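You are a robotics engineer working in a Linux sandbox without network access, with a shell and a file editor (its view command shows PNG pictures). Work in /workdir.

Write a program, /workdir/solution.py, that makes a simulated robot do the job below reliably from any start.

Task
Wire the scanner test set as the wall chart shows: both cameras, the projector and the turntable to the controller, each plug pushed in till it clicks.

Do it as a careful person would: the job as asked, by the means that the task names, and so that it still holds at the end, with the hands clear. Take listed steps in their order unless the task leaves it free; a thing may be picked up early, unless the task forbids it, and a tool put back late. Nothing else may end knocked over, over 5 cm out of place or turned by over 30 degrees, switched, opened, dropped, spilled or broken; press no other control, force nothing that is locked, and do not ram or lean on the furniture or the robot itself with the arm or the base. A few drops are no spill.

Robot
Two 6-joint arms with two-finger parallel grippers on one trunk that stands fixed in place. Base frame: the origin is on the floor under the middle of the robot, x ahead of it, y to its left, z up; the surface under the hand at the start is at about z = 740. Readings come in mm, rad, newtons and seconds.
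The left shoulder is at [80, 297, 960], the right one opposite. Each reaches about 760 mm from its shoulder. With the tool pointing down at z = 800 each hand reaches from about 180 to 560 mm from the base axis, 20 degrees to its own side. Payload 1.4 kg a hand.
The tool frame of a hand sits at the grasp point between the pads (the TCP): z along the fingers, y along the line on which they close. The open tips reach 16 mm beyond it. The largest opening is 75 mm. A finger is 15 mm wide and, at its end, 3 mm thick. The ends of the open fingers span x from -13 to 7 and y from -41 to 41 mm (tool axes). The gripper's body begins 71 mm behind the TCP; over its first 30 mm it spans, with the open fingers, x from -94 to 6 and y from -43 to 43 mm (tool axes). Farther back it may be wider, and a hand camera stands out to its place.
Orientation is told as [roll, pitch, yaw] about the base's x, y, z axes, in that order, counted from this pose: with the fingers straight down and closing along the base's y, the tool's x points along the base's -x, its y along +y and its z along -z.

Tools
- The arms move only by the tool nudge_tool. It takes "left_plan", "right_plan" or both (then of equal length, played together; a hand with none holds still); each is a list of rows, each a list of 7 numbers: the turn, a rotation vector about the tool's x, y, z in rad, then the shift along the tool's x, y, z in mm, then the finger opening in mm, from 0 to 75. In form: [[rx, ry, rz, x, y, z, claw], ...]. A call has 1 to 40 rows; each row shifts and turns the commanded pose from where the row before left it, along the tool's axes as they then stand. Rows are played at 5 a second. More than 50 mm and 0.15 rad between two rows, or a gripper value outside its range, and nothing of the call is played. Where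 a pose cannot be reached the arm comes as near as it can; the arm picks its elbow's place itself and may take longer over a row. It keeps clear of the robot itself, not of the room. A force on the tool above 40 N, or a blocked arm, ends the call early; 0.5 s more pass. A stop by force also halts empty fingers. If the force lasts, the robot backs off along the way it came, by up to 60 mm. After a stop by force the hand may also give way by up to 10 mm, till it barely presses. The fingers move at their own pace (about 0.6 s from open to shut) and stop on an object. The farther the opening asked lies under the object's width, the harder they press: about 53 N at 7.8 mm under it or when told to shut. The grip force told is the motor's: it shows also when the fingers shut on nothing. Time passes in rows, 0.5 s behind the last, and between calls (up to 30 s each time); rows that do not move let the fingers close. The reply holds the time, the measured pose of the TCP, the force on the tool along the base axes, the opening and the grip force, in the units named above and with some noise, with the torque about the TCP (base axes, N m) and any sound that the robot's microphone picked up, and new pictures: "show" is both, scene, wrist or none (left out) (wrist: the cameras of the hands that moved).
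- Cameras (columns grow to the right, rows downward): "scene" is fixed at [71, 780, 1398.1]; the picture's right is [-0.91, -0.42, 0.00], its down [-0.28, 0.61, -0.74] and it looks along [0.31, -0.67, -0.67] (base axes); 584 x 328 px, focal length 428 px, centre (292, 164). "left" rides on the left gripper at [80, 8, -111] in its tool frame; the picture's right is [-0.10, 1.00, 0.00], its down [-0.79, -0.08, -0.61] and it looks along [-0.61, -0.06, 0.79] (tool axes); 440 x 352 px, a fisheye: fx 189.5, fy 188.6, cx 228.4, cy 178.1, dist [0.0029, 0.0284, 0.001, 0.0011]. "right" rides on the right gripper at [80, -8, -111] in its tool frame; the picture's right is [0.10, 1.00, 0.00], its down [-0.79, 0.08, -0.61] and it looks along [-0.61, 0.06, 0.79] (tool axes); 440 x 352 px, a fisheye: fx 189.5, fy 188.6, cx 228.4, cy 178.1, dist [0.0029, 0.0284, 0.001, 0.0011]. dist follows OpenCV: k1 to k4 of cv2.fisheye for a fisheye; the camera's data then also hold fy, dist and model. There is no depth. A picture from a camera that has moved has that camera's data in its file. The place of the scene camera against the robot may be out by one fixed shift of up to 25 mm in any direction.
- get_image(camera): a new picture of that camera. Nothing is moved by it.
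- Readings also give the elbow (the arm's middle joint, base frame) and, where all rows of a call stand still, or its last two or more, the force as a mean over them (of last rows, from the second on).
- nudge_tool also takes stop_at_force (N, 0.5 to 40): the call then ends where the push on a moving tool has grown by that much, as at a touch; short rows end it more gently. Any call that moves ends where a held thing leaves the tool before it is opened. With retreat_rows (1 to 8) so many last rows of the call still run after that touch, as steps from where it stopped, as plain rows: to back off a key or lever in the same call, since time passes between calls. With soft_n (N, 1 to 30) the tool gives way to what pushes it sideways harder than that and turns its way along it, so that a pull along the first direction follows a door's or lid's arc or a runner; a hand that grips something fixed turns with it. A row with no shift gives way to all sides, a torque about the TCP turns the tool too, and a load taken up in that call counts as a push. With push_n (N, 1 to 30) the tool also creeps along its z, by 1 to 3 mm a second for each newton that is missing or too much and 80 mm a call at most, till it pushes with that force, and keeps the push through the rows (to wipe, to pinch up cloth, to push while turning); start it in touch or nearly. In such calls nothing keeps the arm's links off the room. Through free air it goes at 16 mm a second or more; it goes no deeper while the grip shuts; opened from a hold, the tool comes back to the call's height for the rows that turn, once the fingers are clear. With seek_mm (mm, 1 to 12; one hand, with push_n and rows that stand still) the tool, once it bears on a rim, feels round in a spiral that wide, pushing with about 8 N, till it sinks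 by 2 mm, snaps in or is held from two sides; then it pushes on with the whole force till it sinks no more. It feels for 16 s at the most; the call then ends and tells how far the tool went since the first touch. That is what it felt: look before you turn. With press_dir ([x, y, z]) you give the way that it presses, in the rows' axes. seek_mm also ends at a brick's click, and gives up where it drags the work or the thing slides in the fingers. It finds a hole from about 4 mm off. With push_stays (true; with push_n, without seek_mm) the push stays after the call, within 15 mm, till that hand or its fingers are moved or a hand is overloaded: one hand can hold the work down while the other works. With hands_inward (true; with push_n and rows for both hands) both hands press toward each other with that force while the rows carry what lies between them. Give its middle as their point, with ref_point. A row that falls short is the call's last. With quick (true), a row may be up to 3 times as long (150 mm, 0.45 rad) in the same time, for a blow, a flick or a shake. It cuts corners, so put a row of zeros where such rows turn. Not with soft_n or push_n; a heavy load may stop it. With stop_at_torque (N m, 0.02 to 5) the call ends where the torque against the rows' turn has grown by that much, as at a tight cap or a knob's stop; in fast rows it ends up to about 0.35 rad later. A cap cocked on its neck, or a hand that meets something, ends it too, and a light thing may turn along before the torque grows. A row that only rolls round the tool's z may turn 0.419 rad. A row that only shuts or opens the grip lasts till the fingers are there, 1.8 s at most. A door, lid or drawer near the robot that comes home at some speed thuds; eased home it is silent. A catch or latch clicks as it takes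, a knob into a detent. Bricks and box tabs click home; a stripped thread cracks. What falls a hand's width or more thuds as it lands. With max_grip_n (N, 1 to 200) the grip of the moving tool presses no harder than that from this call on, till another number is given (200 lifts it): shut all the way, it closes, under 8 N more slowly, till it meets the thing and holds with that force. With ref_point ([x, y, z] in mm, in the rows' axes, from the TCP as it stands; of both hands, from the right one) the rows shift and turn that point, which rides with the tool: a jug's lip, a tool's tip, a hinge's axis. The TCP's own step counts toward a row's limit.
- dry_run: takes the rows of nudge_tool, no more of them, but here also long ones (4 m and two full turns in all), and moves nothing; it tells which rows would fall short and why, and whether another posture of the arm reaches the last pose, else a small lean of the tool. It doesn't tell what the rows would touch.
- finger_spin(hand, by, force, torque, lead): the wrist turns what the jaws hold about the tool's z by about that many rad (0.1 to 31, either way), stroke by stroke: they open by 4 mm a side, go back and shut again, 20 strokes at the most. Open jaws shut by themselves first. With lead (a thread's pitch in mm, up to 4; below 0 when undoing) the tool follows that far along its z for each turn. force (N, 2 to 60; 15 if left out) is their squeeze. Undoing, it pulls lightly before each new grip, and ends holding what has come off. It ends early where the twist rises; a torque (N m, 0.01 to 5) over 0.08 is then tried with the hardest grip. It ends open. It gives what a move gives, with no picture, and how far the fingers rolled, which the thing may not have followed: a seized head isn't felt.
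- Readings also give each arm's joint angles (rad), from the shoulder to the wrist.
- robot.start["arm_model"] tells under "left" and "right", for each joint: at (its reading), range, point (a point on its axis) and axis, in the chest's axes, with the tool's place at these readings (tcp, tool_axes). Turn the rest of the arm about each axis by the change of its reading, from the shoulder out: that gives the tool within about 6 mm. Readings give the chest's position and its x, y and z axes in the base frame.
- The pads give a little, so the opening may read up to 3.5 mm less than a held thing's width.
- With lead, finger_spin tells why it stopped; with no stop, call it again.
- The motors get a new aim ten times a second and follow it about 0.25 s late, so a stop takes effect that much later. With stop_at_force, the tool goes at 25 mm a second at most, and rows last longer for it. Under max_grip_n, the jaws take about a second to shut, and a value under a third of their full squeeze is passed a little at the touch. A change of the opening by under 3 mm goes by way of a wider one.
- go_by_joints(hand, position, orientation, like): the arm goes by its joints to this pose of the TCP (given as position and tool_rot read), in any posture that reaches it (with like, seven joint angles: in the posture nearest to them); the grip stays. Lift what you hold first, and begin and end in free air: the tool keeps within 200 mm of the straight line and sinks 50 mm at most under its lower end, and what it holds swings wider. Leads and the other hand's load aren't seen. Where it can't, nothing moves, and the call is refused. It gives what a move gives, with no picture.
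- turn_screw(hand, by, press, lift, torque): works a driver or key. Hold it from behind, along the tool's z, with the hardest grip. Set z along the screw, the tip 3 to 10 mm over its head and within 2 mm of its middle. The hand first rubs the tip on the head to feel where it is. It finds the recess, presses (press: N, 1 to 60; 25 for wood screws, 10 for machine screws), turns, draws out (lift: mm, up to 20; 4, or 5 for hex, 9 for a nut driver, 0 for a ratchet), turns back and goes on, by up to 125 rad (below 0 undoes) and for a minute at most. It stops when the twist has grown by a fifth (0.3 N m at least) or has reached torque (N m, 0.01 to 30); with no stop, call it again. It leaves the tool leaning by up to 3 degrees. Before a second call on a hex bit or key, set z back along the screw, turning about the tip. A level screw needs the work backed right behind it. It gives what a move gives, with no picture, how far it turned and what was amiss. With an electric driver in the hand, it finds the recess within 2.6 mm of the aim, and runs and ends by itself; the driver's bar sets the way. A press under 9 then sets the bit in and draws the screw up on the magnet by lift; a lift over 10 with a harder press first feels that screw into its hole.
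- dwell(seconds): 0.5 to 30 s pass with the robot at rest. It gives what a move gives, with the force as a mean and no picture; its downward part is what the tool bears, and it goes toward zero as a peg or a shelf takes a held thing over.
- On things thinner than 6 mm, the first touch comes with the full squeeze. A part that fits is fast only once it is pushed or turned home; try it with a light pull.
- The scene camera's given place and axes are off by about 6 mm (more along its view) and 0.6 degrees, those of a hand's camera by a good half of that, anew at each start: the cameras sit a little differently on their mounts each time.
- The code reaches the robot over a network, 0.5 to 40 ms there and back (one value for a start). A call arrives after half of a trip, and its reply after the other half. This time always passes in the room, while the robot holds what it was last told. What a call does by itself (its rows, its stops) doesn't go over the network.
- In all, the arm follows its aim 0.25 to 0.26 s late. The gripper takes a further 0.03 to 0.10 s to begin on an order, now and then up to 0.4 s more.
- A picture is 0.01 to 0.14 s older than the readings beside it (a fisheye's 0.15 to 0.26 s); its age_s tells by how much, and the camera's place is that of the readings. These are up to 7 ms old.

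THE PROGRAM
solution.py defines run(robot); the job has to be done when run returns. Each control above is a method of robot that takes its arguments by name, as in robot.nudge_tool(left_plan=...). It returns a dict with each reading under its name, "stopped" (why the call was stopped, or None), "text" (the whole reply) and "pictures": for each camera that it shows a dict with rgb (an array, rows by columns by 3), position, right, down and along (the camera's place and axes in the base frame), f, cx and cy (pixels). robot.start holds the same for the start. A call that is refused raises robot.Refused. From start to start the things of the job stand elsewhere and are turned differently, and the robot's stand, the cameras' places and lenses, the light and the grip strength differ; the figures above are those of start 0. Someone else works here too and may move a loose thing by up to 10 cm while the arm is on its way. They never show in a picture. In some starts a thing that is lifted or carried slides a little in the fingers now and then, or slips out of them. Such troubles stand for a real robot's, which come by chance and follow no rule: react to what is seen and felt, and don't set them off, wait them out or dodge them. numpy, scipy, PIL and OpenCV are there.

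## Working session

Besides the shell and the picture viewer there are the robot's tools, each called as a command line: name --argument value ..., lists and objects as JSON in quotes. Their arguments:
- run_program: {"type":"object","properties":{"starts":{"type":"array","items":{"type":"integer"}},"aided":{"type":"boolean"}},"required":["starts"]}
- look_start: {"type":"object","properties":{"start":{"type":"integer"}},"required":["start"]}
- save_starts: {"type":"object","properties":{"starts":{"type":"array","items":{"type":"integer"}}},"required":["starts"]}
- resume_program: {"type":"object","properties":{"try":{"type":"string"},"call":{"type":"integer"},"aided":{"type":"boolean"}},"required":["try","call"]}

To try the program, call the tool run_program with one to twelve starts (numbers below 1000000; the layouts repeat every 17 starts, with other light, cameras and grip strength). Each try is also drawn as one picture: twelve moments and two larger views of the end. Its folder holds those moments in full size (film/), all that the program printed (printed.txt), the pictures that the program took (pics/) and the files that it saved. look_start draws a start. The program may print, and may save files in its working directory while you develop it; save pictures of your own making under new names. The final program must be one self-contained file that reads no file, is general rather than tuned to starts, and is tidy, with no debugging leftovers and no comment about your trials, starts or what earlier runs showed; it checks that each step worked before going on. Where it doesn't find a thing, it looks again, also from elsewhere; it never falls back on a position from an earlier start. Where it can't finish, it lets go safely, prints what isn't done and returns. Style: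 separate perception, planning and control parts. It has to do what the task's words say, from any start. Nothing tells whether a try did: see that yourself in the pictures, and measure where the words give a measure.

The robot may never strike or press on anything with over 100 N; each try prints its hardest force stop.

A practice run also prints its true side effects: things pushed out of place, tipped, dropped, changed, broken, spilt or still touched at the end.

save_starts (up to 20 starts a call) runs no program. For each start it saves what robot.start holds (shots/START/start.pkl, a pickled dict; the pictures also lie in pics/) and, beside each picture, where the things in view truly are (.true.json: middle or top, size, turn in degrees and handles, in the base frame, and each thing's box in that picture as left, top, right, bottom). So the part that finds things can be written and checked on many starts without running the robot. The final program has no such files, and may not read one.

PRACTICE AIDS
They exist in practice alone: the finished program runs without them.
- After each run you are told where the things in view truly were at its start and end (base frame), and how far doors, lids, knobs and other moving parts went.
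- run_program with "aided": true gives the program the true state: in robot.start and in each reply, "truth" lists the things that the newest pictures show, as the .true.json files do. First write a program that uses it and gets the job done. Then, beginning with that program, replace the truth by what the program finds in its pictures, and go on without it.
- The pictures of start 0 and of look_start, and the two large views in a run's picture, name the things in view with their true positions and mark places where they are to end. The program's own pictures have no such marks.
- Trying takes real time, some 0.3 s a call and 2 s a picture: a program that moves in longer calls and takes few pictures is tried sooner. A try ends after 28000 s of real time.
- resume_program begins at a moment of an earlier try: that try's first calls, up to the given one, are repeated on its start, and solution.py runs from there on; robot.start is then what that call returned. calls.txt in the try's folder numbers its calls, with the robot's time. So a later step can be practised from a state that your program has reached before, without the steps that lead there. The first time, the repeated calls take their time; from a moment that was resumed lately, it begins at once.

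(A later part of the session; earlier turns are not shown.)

run_program --starts '[0]' --aided true

```text
start 0: the program ran to its end; ended at 61 s after 50 calls; force stops 0; side effects: none; picture: runs/002_start0/film.png
truly, at the start (base frame, mm): green data lead middle [253.0, 310.0, 743.0]; green data plug middle [355.0, 146.0, 748.0], turned -89.0 degrees; green data plug middle [347.0, 478.0, 748.0], turned -89.0 degrees; grey trigger lead middle [347.0, 279.0, 744.0]; grey trigger plug middle [410.0, 210.0, 748.0], turned -91.0 degrees; grey trigger plug middle [411.0, 346.0, 748.0], turned -91.0 degrees; red drive lead middle [310.0, -44.0, 744.0]; red drive plug middle [371.0, 26.0, 748.0], turned -88.0 degrees; red drive plug middle [375.0, -110.0, 748.0], turned -88.0 degrees; green data lead middle [235.0, -33.0, 743.0]; green data plug middle [370.0, 104.0, 748.0], turned -104.0 degrees; green data plug middle [290.0, -218.0, 748.0], turned -104.0 degrees; small turntable middle [525.0, -97.0, 787.0], turned -85.0 degrees; fringe projector middle [524.0, 327.0, 795.0], turned -96.0 degrees; scan controller middle [520.0, 127.0, 784.0], turned -89.0 degrees; black camera middle [529.0, -240.0, 795.0], turned -90.0 degrees
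truly, at the end (base frame, mm): green data lead middle [253.0, 310.0, 743.0]; green data plug middle [355.0, 146.0, 748.0], turned -89.0 degrees; green data plug middle [347.0, 478.0, 748.0], turned -89.0 degrees; grey trigger lead middle [347.0, 279.0, 744.0]; grey trigger plug middle [410.0, 210.0, 748.0], turned -91.0 degrees; grey trigger plug middle [411.0, 346.0, 748.0], turned -91.0 degrees; red drive lead middle [310.0, -44.0, 744.0]; red drive plug middle [371.0, 26.0, 748.0], turned -88.0 degrees; red drive plug middle [375.0, -110.0, 748.0], turned -88.0 degrees; green data lead middle [235.0, -33.0, 743.0]; green data plug middle [370.0, 104.0, 748.0], turned -104.0 degrees; green data plug middle [290.0, -218.0, 748.0], turned -104.0 degrees; scan controller middle [520.0, 127.0, 784.0], turned -89.0 degrees; small turntable middle [525.0, -97.0, 787.0], turned -85.0 degrees; fringe projector middle [524.0, 327.0, 795.0], turned -96.0 degrees; red camera middle [511.0, 469.0, 795.0], turned -101.0 degrees
 t 37.4 real 0.5 cmd [347. 478. 785.] err [1.2 3.9 4.7] [ 0.7 -0.1  0.3] F [0.4, 1.3, 1.8] w 75.0 None
 left t 38.1 real 0.5 cmd [347. 478. 786.] err [1.3 3.8 3.9] [ 0.6 -0.1  0.2] F [0.5, 1.5, 1.3] w 75.0 None
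 left t 38.9 real 0.5 cmd [347. 478. 787.] err [1.3 3.6 2.9] [ 0.6 -0.1  0.2] F [0.6, 1.7, 0.5] w 75.0 None
 left t 39.6 real 1.1 cmd [347. 478. 788.] err [1.2 3.6 1.9] [ 0.6 -0.1  0.2] F [1.8, 1.6, 0.7] w 75.0 None
 left t 40.3 real 0.8 cmd [347. 478. 789.] err [1.2 3.5 0.9] [ 0.6 -0.1  0.2] F [1.3, 3.1, 0.3] w 75.0 None
 left t 41.0 real 0.6 cmd [347. 478. 790.] err [ 1.   3.7 -0.1] [ 0.6 -0.1  0.3] F [1.9, 1.9, -0.8] w 75.0 None
 left t 41.8 real 0.5 cmd [347. 478. 791.] err [ 0.9  3.8 -1.1] [ 0.6 -0.1  0.3] F [2.5, 1.7, -0.6] w 75.0 None
 left t 42.5 real 0.7 cmd [347. 478. 790.] err [ 0.9  3.8 -0.1] [ 0.6 -0.1  0.3] F [1.4, 1.4, -0.6] w 75.0 None
 left t 43.2 real 0.8 cmd [347. 478. 789.] err [0.7 3.8 1. ] [ 0.6 -0.1  0.3] F [2.2, 1.2, -0.6] w 75.0 None
 left t 44.0 real 0.8 cmd [347. 478. 788.] err [0.9 3.3 1.9] [ 0.6 -0.1  0.2] F [1.2, 0.5, -0.1] w 75.0 None
 left t 44.7 real 1.4 cmd [347. 478. 787.] err [0.8 3.4 2.8] [ 0.6 -0.1  0.3] F [-0.4, 0.7, 0.8] w 75.0 None
 left t 45.4 real 0.7 cmd [347. 478. 786.] err [0.6 3.6 3.7] [ 0.6 -0.1  0.3] F [1.0, -0.1, 1.7] w 75.0 None
 left t 46.2 real 0.7 cmd [347. 478. 785.] err [0.9 3.2 4.4] [0.6 0.  0.2] F [1.0, 1.4, 2.1] w 75.0 None
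 left t 48.1 real 1.5 cmd [330. 350. 950.] err [ 6.4  2.8 -9.2] [-0.5 -1.  -1.1] F [-0.7, 0.3, -2.6] w 75.0 None
 right t 50.2 real 2.5 cmd [ 380. -240.  820.] err [ 1.8 -2.2  4.3] [0.4 0.2 0.5] F [1.9, 0.2, 2.6] w 75.0 None
 right t 51.6 real 1.6 cmd [ 420. -240.  790.] err [-8.4  1.   1.5] [0.1 1.1 0.2] F [-4.8, 0.5, 2.4] w 75.0 None
 right t 53.7 real 3.4 cmd [380. -97. 820.] err [-2.5  1.   0.6] [ 0.6 -0.1  0.9] F [-3.2, -3.6, -0.4] w 75.0 None
 right t 55.0 real 1.9 cmd [420. -97. 790.] err [-8.  -3.4  1.8] [-0.7  0.5 -0.6] F [-4.2, -2.9, 2.4] w 75.0 None
 right t 57.0 real 2.2 cmd [380.  40. 820.] err [-0.9  2.9  8.3] [ 1.3 -0.3  0.9] F [-4.3, -6.5, 0.6] w 75.0 None
 right t 58.3 real 2.0 cmd [420.  40. 790.] err [-3.7 -5.2  6.3] [-0.5  0.1 -0.8] F [-4.3, -5.7, 2.2] w 75.0 None
 right t 59.9 real 1.9 cmd [380. 100. 820.] err [1.  0.3 8.1] [ 1.3 -0.1  0.9] F [-4.9, -8.7, -0.6] w 75.0 None
 right t 61.2 real 2.0 cmd [420. 100. 790.] err [-2.1 -5.6  6.3] [-0.2  0.1 -0.7] F [-5.7, -7.4, 0.6] w 75.0 None
dict_keys(['stopped', 'text', 'taken', 'truth', 'pictures'])
taken
```

```bash
cd /workdir; ls runs/002_start0 runs/002_start0/pics | head -40; head -60 runs/002_start0/printed.txt | cut -c1-220
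```

```text
runs/002_start0:
calls.txt
film
film.png
log.pkl
pics
printed.txt
solution.py

runs/002_start0/pics:
000_left.json
000_left.png
000_right.json
000_right.png
000_scene.json
000_scene.png
002_left.json
002_left.png
003_left.json
003_left.png
005_left.json
005_left.png
006_left.json
006_left.png
007_left.json
007_left.png
008_left.json
008_left.png
010_left.json
010_left.png
011_left.json
011_left.png
012_left.json
012_left.png
013_left.json
013_left.png
015_left.json
015_left.png
016_left.json
016_left.png
/workdir/runs/002_start0 ['Refused', 'start']
 right t 2.4 real 2.1 cmd [ 300. -300.  950.] err [0.2 1.9 0.7] [-0.2  0.7 -1.7] F [3.3, 0.9, 0.8] w 75.0 None
 left t 4.3 real 2.5 cmd [330. 300. 900.] err [ 0.1 -1.2  1.5] [0.1 0.8 0.3] F [3.0, -2.0, 1.0] w 75.0 None
time_s: 4.3
left_position: [330.1, 298.8, 901.5]
left_tool_rot: [0.002, -0.16, 0.005]
left_contact_force: [3.0, -2.0, 1.0]
left_mean force: [4.08, -1.48, 0.91]
left_torque: [-0.01, 0.03, 0.07]
left_width: 75.0
left_gripper_force: 0.1
left_joint angles: [0.005, 0.058, 0.0, 2.068, 0.855, 1.574, 0.01]
left_elbow: [94.9, 300.1, 1224.2]
right_position: [301.2, -299.6, 950.5]
right_tool_rot: [-0.003, 0.009, -0.007]
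right_contact_force: [3.3, 0.0, 2.0]
right_mean force: [3.72, 1.0, 1.65]
right_torque: [-0.01, 0.07, -0.02]
right_width: 75.0
right_gripper_force: 0.1
right_joint angles: [0.002, 0.065, 0.0, 1.878, 1.208, 1.574, 0.009]
right_elbow: [97.2, -299.9, 1223.2]
left joints allow a turn about the tool's z of: [2.094, -2.094]
chest position: [0.1, 0.2, 960.0]
chest axes: [[1.0, 0.0, 0.0], [0.0, 1.0, 0.0], [0.0, 0.0, 1.0]]
dict_keys(['stopped', 'text', 'time_s', 'left_position', 'left_tool_rot', 'left_contact_force', 'left_mean force', 'left_torque', 'left_width', 'left_gripper_force', 'left_joint angles', 'left_elbow', 'right_position', '
 left t 6.6 real 3.0 cmd [380. 470. 820.] err [-2.2  1.   3.6] [0.4 0.3 0.9] F [-1.8, -2.1, 1.5] w 75.0 None
 left t 8.0 real 2.4 cmd [420. 470. 790.] err [-9.9 -3.7  0.6] [-0.6  0.5 -0.3] F [-4.6, -2.4, 2.4] w 75.0 None
 left t 10.1 real 2.4 cmd [380. 327. 820.] err [ 1.7  2.1 -1.4] [-0.1  0.3 -0.3] F [4.8, 2.3, -0.7] w 75.0 None
 left t 11.4 real 1.7 cmd [420. 327. 790.] err [-8.8  1.6 -2. ] [-0.2  1.  -0.1] F [-6.0, 1.2, 1.7] w 75.0 None
 left t 13.4 real 2.1 cmd [380. 210. 820.] err [ 3.3 -0.5 -2.8] [-0.2 -0.1 -0.5] F [4.2, -0.9, -1.2] w 75.0 None
 left t 14.7 real 1.7 cmd [420. 210. 790.] err [-9.   1.3 -0.1] [0.3 0.9 0.4] F [-5.4, 0.2, 0.4] w 75.0 None
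 left t 16.2 real 1.8 cmd [380. 150. 820.] err [-3.9  1.5 -6.1] [ 0.2  0.9 -0.5] F [2.3, 0.8, -2.4] w 75.0 None
 left t 17.6 real 1.9 cmd [420. 150. 790.] err [-11.6   2.9   0.2] [0.7 0.7 0.5] F [-5.5, 1.0, 1.1] w 75.0 None
 left t 19.1 real 2.2 cmd [380. 100. 820.] err [ -6.9   5.1 -12.2] [ 0.7  1.5 -0.3] F [0.3, 0.8, -4.7] w 75.0 None
 left t 20.4 real 2.7 cmd [420. 100. 790.] err [-8.6  4.9 -0.3] [0.8 0.5 0.6] F [-5.1, 1.9, 0.5] w 75.0 None
 left t 22.0 real 2.2 cmd [380.  40. 820.] err [ -7.4   5.  -14.1] [ 1.   1.7 -0.6] F [-0.7, 1.4, -3.9] w 75.0 None
 left t 23.3 real 1.9 cmd [420.  40. 790.] err [-7.5  3.4  1.5] [0.8 0.3 0.6] F [-5.7, 4.1, 1.1] w 75.0 None
 left t 27.3 real 3.3 cmd [347. 478. 820.] err [-1.4  0.3  1.4] [ 0.8 -0.2  0.9] F [-3.6, -4.0, 0.2] w 75.0 None
 left t 28.6 real 2.5 cmd [347. 478. 785.] err [2.4 3.3 6.9] [ 0.8 -0.2  0.6] F [1.3, 0.7, 2.2] w 75.0 None
 left t 29.3 real 0.7 cmd [347. 479. 785.] err [2.5 2.5 7. ] [ 0.8 -0.2  0.6] F [1.3, -0.6, 2.1] w 75.0 None
 left t 30.1 real 0.7 cmd [347. 480. 785.] err [2.4 1.5 6.9] [ 0.7 -0.2  0.4] F [1.4, -1.3, 3.0] w 75.0 None
 left t 30.8 real 0.5 cmd [347. 481. 785.] err [2.1 1.1 6.8] [ 0.9 -0.3  0.5] F [0.0, -1.9, 2.8] w 75.0 None
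 left t 31.5 real 0.7 cmd [347. 482. 785.] err [1.6 0.8 6.8] [ 0.9 -0.3  0.5] F [0.3, -2.0, 2.2] w 75.0 None
 left t 32.3 real 0.6 cmd [347. 483. 785.] err [0.8 0.  5.9] [ 0.8 -0.2  0.6] F [-0.6, -2.1, 3.2] w 75.0 None
 left t 33.0 real 0.6 cmd [347. 484. 785.] err [ 0.5 -0.8  5.2] [ 0.7 -0.1  0.5] F [0.0, -3.7, 2.5] w 75.0 None
 left t 33.7 real 0.7 cmd [347. 483. 785.] err [0.5 0.2 5.2] [ 0.7 -0.1  0.5] F [-0.8, -1.5, 2.6] w 75.0 None
 left t 34.5 real 1.0 cmd [347. 482. 785.] err [0.5 1.1 5.1] [ 0.7 -0.1  0.5] F [-0.1, -2.0, 2.9] w 75.0 None
 left t 35.2 real 0.5 cmd [347. 481. 785.] err [0.7 1.8 5.1] [ 0.6 -0.1  0.4] F [-0.5, -1.4, 3.3] w 75.0 None
 left t 35.9 real 0.6 cmd [347. 480. 785.] err [0.7 2.7 5.1] [ 0.6 -0.1  0.4] F [0.6, -0.4, 2.6] w 75.0 None
 left t 36.6 real 0.5 cmd [347. 479. 785.] err [1.1 3.3 4.8] [ 0.7 -0.1  0.4] F [2.0, 0.5, 1.9] w 75.0 None
 left t 37.4 real 0.5 cmd [347. 478. 785.] err [1.2 3.9 4.7] [ 0.7 -0.1  0.3] F [0.4, 1.3, 1.8] w 75.0 None
 left t 38.1 real 0.5 cmd [347. 478. 786.] err [1.3 3.8 3.9] [ 0.6 -0.1  0.2] F [0.5, 1.5, 1.3] w 75.0 None
 left t 38.9 real 0.5 cmd [347. 478. 787.] err [1.3 3.6 2.9] [ 0.6 -0.1  0.2] F [0.6, 1.7, 0.5] w 75.0 None
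 left t 39.6 real 1.1 cmd [347. 478. 788.] err [1.2 3.6 1.9] [ 0.6 -0.1  0.2] F [1.8, 1.6, 0.7] w 75.0 None
 left t 40.3 real 0.8 cmd [347. 478. 789.] err [1.2 3.5 0.9] [ 0.6 -0.1  0.2] F [1.3, 3.1, 0.3] w 75.0 None
 left t 41.0 real 0.6 cmd [347. 478. 790.] err [ 1.   3.7 -0.1] [ 0.6 -0.1  0.3] F [1.9, 1.9, -0.8] w 75.0 None
 left t 41.8 real 0.5 cmd [347. 478. 791.] err [ 0.9  3.8 -1.1] [ 0.6 -0.1  0.3] F [2.5, 1.7, -0.6] w 75.0 None
 left t 42.5 real 0.7 cmd [347. 478. 790.] err [ 0.9  3.8 -0.1] [ 0.6 -0.1  0.3] F [1.4, 1.4, -0.6] w 75.0 None
 left t 43.2 real 0.8 cmd [347. 478. 789.] err [0.7 3.8 1. ] [ 0.6 -0.1  0.3] F [2.2, 1.2, -0.6] w 75.0 None
```

```bash
cd /workdir; cat > mont.py <<'E'
import sys,cv2,numpy as np,glob
def mont(ims,cols,out,scale=1,interp=cv2.INTER_CUBIC):
    ims=[cv2.resize(i,None,fx=scale,fy=scale,interpolation=interp) for i in ims]
    h=max(i.shape[0] for i in ims);w=max(i.shape[1] for i in ims)
    rows=(len(ims)+cols-1)//cols
    M=np.zeros((rows*h,cols*w,3),np.uint8)
    for k,i in enumerate(ims): M[k//cols*h:k//cols*h+i.shape[0],k%cols*w:k%cols*w+i.shape[1]]=i
    cv2.imwrite(out,M[...,::-1])
E
python3 -c "
from mont import *
import pickle
L=pickle.load(open('runs/002_start0/log.pkl','rb'))
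ims=[l['reply']['pictures'][l['side']]['rgb'][::-1,::-1][90:] for l in L if l['reply']['pictures']]
print(len(ims))
mont(ims[1:21],4,'v/a.png')
"
```

```text
23
```

View /workdir/v/a.png

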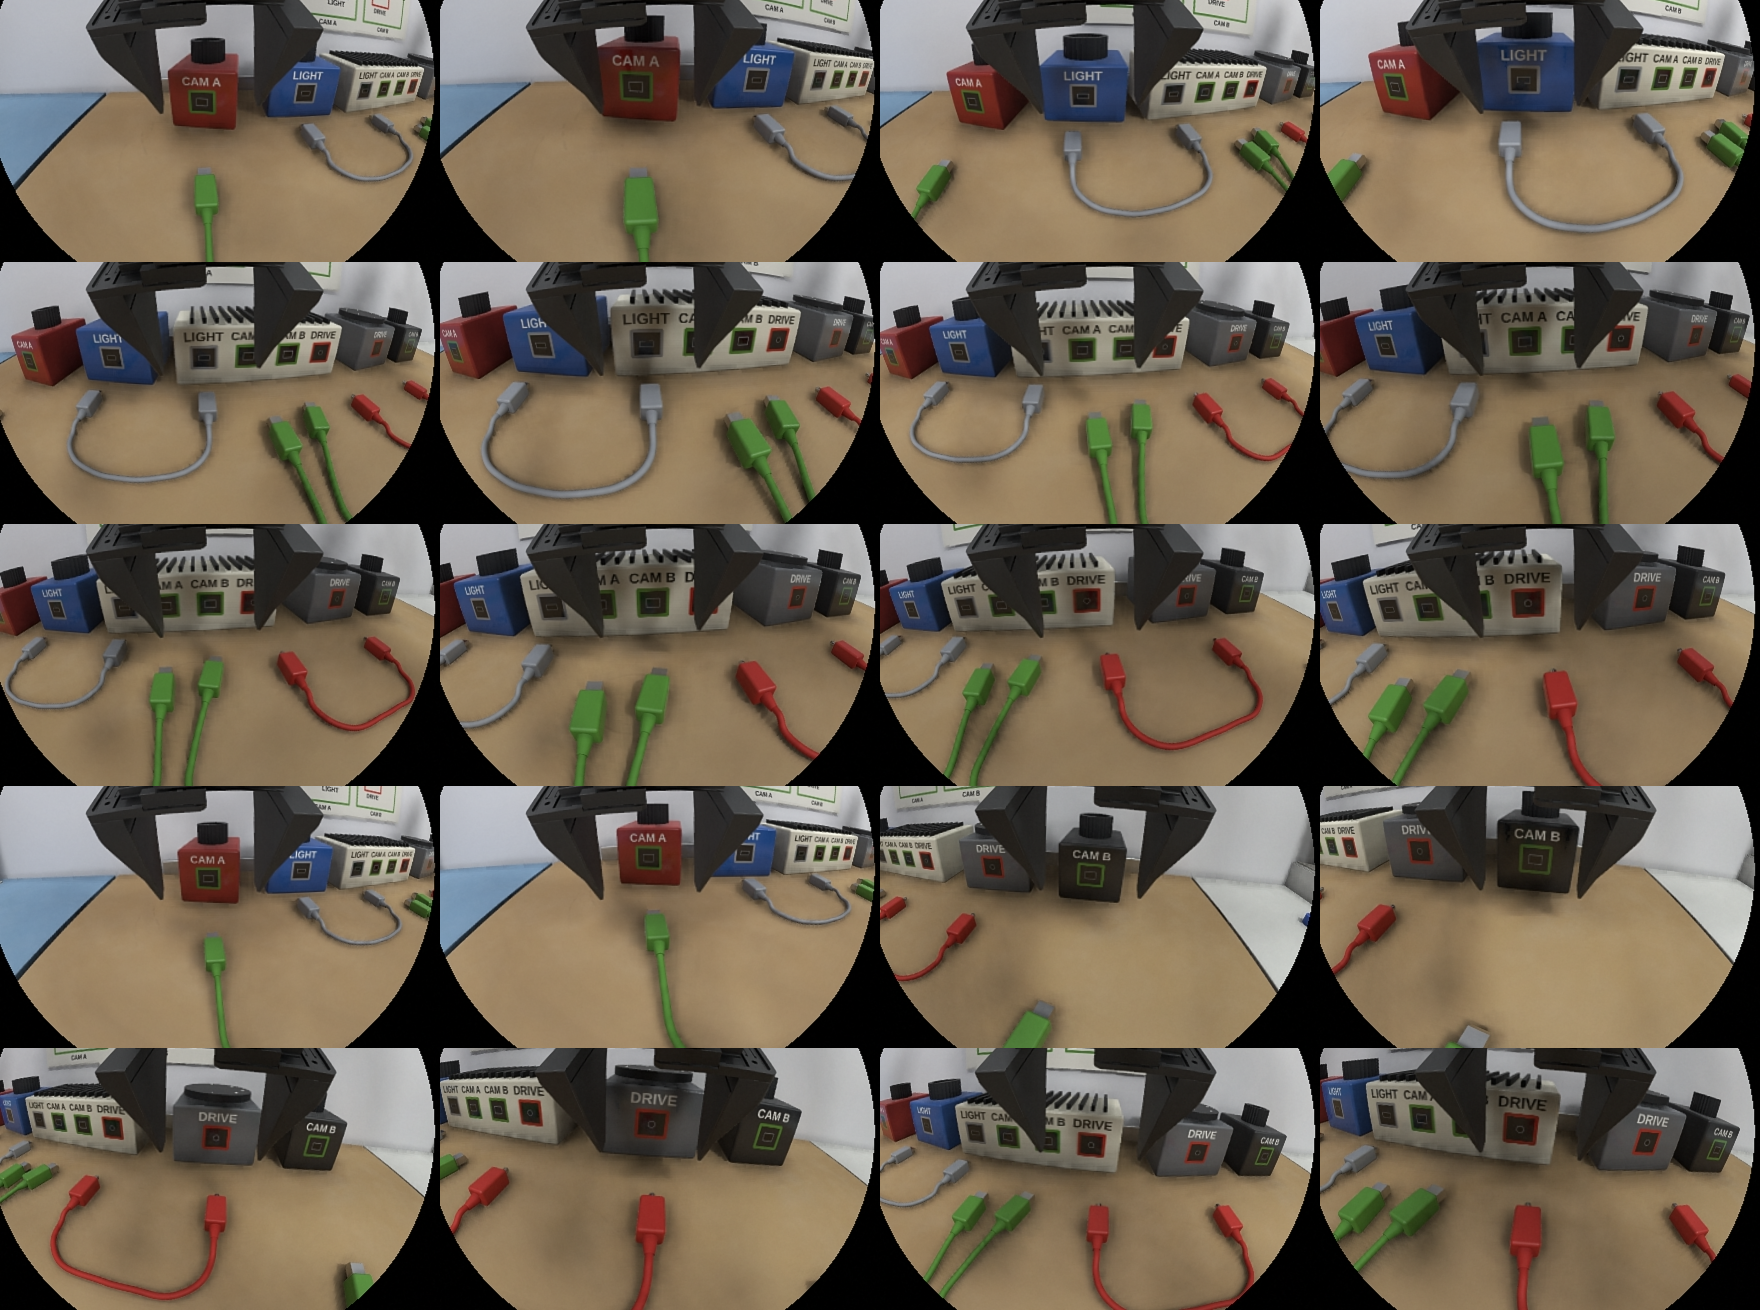

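```bash
cd /workdir; python3 -c "
from mont import *
import pickle
L=pickle.load(open('runs/002_start0/log.pkl','rb'))
ims=[l['reply']['pictures'][l['side']]['rgb'][::-1,::-1][90:] for l in L if l['reply']['pictures']]
mont([ims[i][20:170,140:285] for i in (2,4,6,8,12,18)],3,'v/a.png',4)
"
```

```text
(no output)
```

View /workdir/v/a.png

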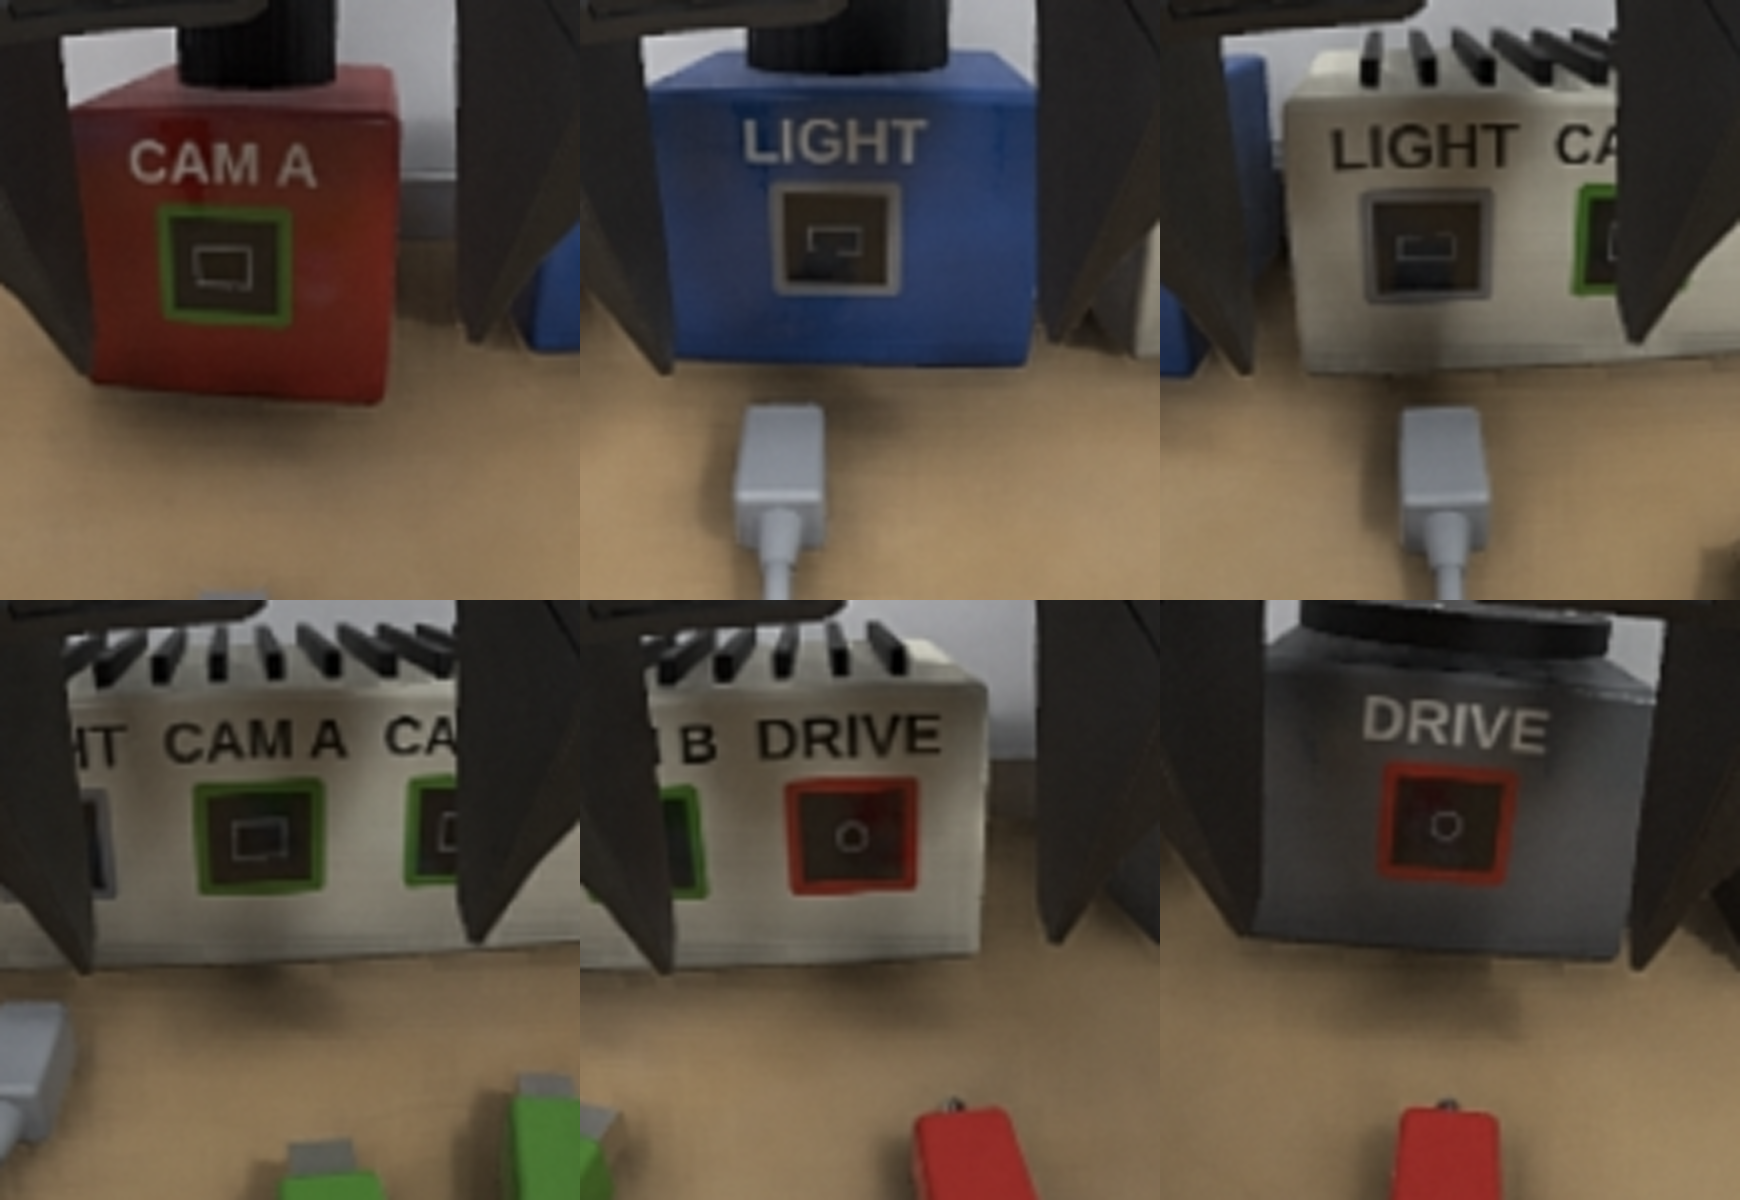

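```bash
cd /workdir; python3 -c "
from mont import *
import pickle
ims=[]
for i in range(1,17):
    s=pickle.load(open(f'shots/{i}/start.pkl','rb'))
    p=s['pictures']['left' if i%2 else 'right']
    ims.append(p['rgb'][::-1,::-1][110:330]); print(i,p['f'],p['fy'],p['cx'],p['cy'],p['dist'],end=';')
mont(ims,4,'v/a.png')
"
```

```text
1 189.5 188.6 228.4 178.1 [0.0029 0.0284 0.001  0.0011];2 189.5 188.6 228.4 178.1 [0.0029 0.0284 0.001  0.0011];3 189.5 188.6 228.4 178.1 [0.0029 0.0284 0.001  0.0011];4 189.5 188.6 228.4 178.1 [0.0029 0.0284 0.001  0.0011];5 189.5 188.6 228.4 178.1 [0.0029 0.0284 0.001  0.0011];6 189.5 188.6 228.4 178.1 [0.0029 0.0284 0.001  0.0011];7 189.5 188.6 228.4 178.1 [0.0029 0.0284 0.001  0.0011];8 189.5 188.6 228.4 178.1 [0.0029 0.0284 0.001  0.0011];9 189.5 188.6 228.4 178.1 [0.0029 0.0284 0.001  0.0011];10 189.5 188.6 228.4 178.1 [0.0029 0.0284 0.001  0.0011];11 189.5 188.6 228.4 178.1 [0.0029 0.0284 0.001  0.0011];12 189.5 188.6 228.4 178.1 [0.0029 0.0284 0.001  0.0011];13 189.5 188.6 228.4 178.1 [0.0029 0.0284 0.001  0.0011];14 189.5 188.6 228.4 178.1 [0.0029 0.0284 0.001  0.0011];15 189.5 188.6 228.4 178.1 [0.0029 0.0284 0.001  0.0011];16 189.5 188.6 228.4 178.1 [0.0029 0.0284 0.001  0.0011];
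```

View /workdir/v/a.png

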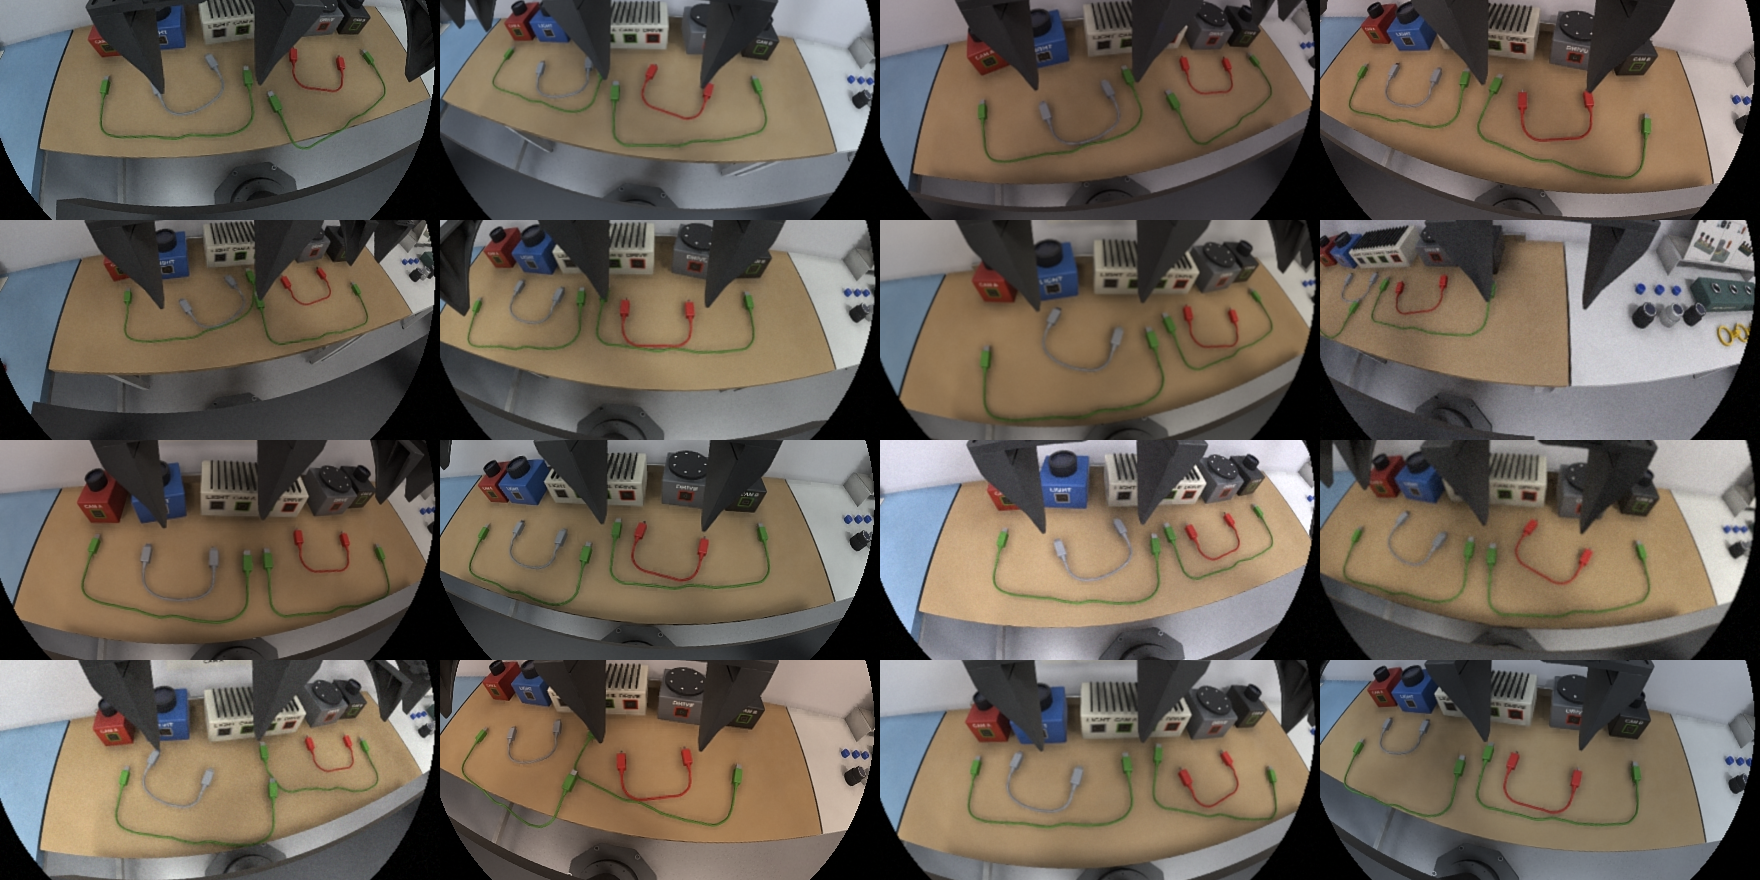

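```bash
cd /workdir; cat > dev/geo.py <<'E'
import numpy as np, cv2, pickle
from scipy.spatial.transform import Rotation as Rot
from scipy.ndimage import map_coordinates
from scipy.optimize import least_squares
def rv(v): return Rot.from_rotvec(v).as_matrix()
def project(P):
    r=np.hypot(P[...,0],P[...,1])+1e-9; t=np.arctan2(r,P[...,2]); t2=t*t
    d=t*(1+t2*(0.0029+t2*(0.0284+t2*(0.001+t2*0.0011))))/r
    return np.stack([189.5*d*P[...,0]+228.4,188.6*d*P[...,1]+178.1],-1)
def rays(uv):
    x=(uv[...,0]-228.4)/189.5;y=(uv[...,1]-178.1)/188.6;d=np.hypot(x,y)+1e-9;t=d.copy()
    for _ in range(12):
        t2=t*t;t=d/(1+t2*(0.0029+t2*(0.0284+t2*(0.001+t2*0.0011))))
    return np.stack([np.sin(t)*x/d,np.sin(t)*y/d,np.cos(t)],-1)
def samp(im,uv,order=1):
    return np.stack([map_coordinates(im[...,c],[uv[...,1],uv[...,0]],order=order,mode='nearest') for c in range(3)],-1)
def campose(p):
    R=np.stack([p['right'],p['down'],p['along']],1);u,_,v=np.linalg.svd(R);return np.array(p['position'],float),u@v
E
cat > dev/g1.py <<'E'
from geo import *
import sys; sys.path.insert(0,'/workdir')
from mont import mont
L=[l for l in pickle.load(open('/workdir/runs/002_start0/log.pkl','rb')) if l['reply']['pictures']]
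dev=np.array([[511,469,-11],[524,327,-6],[520,127,1],[525,-97,5],[529,-240,0.]])
W=[85,110,240,110,85]; COL=[(140,35,28),(40,80,150),(175,172,150),(85,85,90),(38,38,36)]
G,Y,Rd=(80,120,40),(125,120,115),(150,40,30)
SOC=[[(0,G)],[(0,Y)],[(82,Y),(27,G),(-27,G),(-82,Rd)],[(0,Rd)],[(0,G)]]
def world(i,P): return P@rv([0,0,np.radians(dev[i,2])]).T+[dev[i,0],dev[i,1],740]
PT=[];CT=[]
for i in range(5):
    y,z=np.meshgrid(np.arange(-W[i]/2+2,W[i]/2,4),np.arange(2,60,4));y=y.ravel();z=z.ravel()
    c=np.tile(COL[i],(len(y),1))
    for sy,sc in SOC[i]:
        m=np.maximum(abs(y-sy),abs(z-40)); c[m<16]=sc; c[m<13]=(45,42,36)
    PT.append(world(i,np.c_[y*0-54,y,z]));CT.append(c)
    y,x=np.meshgrid(np.arange(-W[i]/2+2,W[i]/2,4),[-60,-68,-76]);PT.append(world(i,np.c_[x.ravel(),y.ravel(),0*x.ravel()]));CT.append(np.tile((160,128,92),(x.size,1)))
PT=np.vstack(PT);CT=np.vstack(CT)
out=[];res=[]
for l in L:
    pic=l['reply']['pictures'][l['side']];p,R=campose(pic);im=pic['rgb'].astype(np.float32)
    b=cv2.GaussianBlur(im,(0,0),1.2)
    def cost(x,s=1): return np.minimum(np.linalg.norm(samp(b,project((PT[::s]-p-x[3:])@R@rv(np.radians(x[:3]))))-CT[::s],axis=1),60).mean()
    c=[(cost(np.array([a,bb,g,0,0,0.]),3),a,bb,g) for a in range(-7,8) for bb in range(-7,8) for g in (-3,0,3)]
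    x=np.array([*min(c)[1:],0,0,0.])
    from scipy.optimize import minimize
    x=minimize(lambda x:cost(x)+0.002*(x[3:]**2).sum(),x,method='Nelder-Mead',options=dict(initial_simplex=np.vstack([x,x+np.diag([1,1,1,4,4,4])]),maxfev=600)).x
    print(l['side'],l['p'],x.round(1),cost(x).round(1))
    p2,R2=p+x[3:],R@rv(np.radians(x[:3])); res.append((p2,R2))
pickle.dump(res,open('/workdir/dev/g1.pkl','wb'))
for k,i,yc in [(2,0,0),(4,1,0),(6,2,70),(4,2,0),(12,2,-70),(18,3,0),(16,4,0),(8,2,0)]:
    l=L[k];p2,R2=res[k];im=l['reply']['pictures'][l['side']]['rgb'].astype(np.float32)
    y,z=np.meshgrid(yc+np.arange(70,-70,-1/3),np.arange(110,-10,-1/3))
    o=samp(im,project((world(i,np.stack([y*0-54,y,z],-1))-p2)@R2),3).clip(0,255).astype(np.uint8)
    o[::30,::30]=255
    out.append(o)
mont(out,4,'/workdir/v/a.png')
E
cd dev; time python3 g1.py
```

```text
left [330. 300. 900.] [ 7.7 -1.2 -4.3 -3.4  4.3  3. ] 44.4
left [380. 470. 820.] [ 7.8 -5.5 -0.3 -0.2  6.9  1.6] 48.7
left [420. 470. 790.] [ 4.1 -7.5  2.8  6.9  3.7 -2.4] 50.3
left [380. 327. 820.] [-2.6 -0.9 -3.  -3.4  5.  -0.5] 41.9
left [420. 327. 790.] [-2.3 -0.5 -3.  -3.7  3.6  1.7] 41.9
left [380. 210. 820.] [-2.1 -0.5 -2.8 -6.   0.5  1.3] 46.0
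left [420. 210. 790.] [-5.5 -0.1  1.9 -2.4  0.2  1.9] 46.8
left [380. 150. 820.] [-1.6 -0.7 -2.8 -6.   3.7  1.8] 45.6
left [420. 150. 790.] [-7.5 -1.2  0.7 -0.4  3.  -1.5] 49.8
left [380. 100. 820.] [-8.9 -1.3  2.3  2.1  1.6 -0.7] 48.9
left [420. 100. 790.] [-9.5 -1.7  2.3  3.6 -0.4 -2.3] 48.5
left [380.  40. 820.] [-7.9 -1.2  2.7  2.1  0.5 -0.4] 49.2
left [420.  40. 790.] [-7.6 -0.8  0.8 -4.6  1.3 -0.5] 48.2
left [347. 478. 820.] [-2.9 -0.5 -2.6  1.9  4.7 -2.7] 43.2
left [347. 478. 785.] [-2.6 -1.5 -2.5  6.3  5.4 -2.6] 42.6
right [ 380. -240.  820.] [ 8.5 -0.5 -4.3 -0.1 -0.9  0.5] 46.2
right [ 420. -240.  790.] [  7.9 -16.   -2.7  -2.8  -2.7   1.4] 42.6
right [380. -97. 820.] [-0.5 -2.2 -1.4  0.3  2.6 -1.6] 45.8
right [420. -97. 790.] [-3.5 -1.5  3.1 -2.7  0.7  0.7] 48.1
right [380.  40. 820.] [-0.9 -1.5 -1.2  0.2 -0.7 -0.2] 44.9
right [420.  40. 790.] [-6.4 -3.7  2.7  4.3  2.1 -1.8] 47.3
right [380. 100. 820.] [-0.8 -1.7 -1.4  0.9  1.4 -0.1] 45.3
right [420. 100. 790.] [-0.5 -2.9 -2.6  0.9  5.5 -0.5] 46.3
real	0m9.729s
user	0m9.372s
sys	0m0.230s
```

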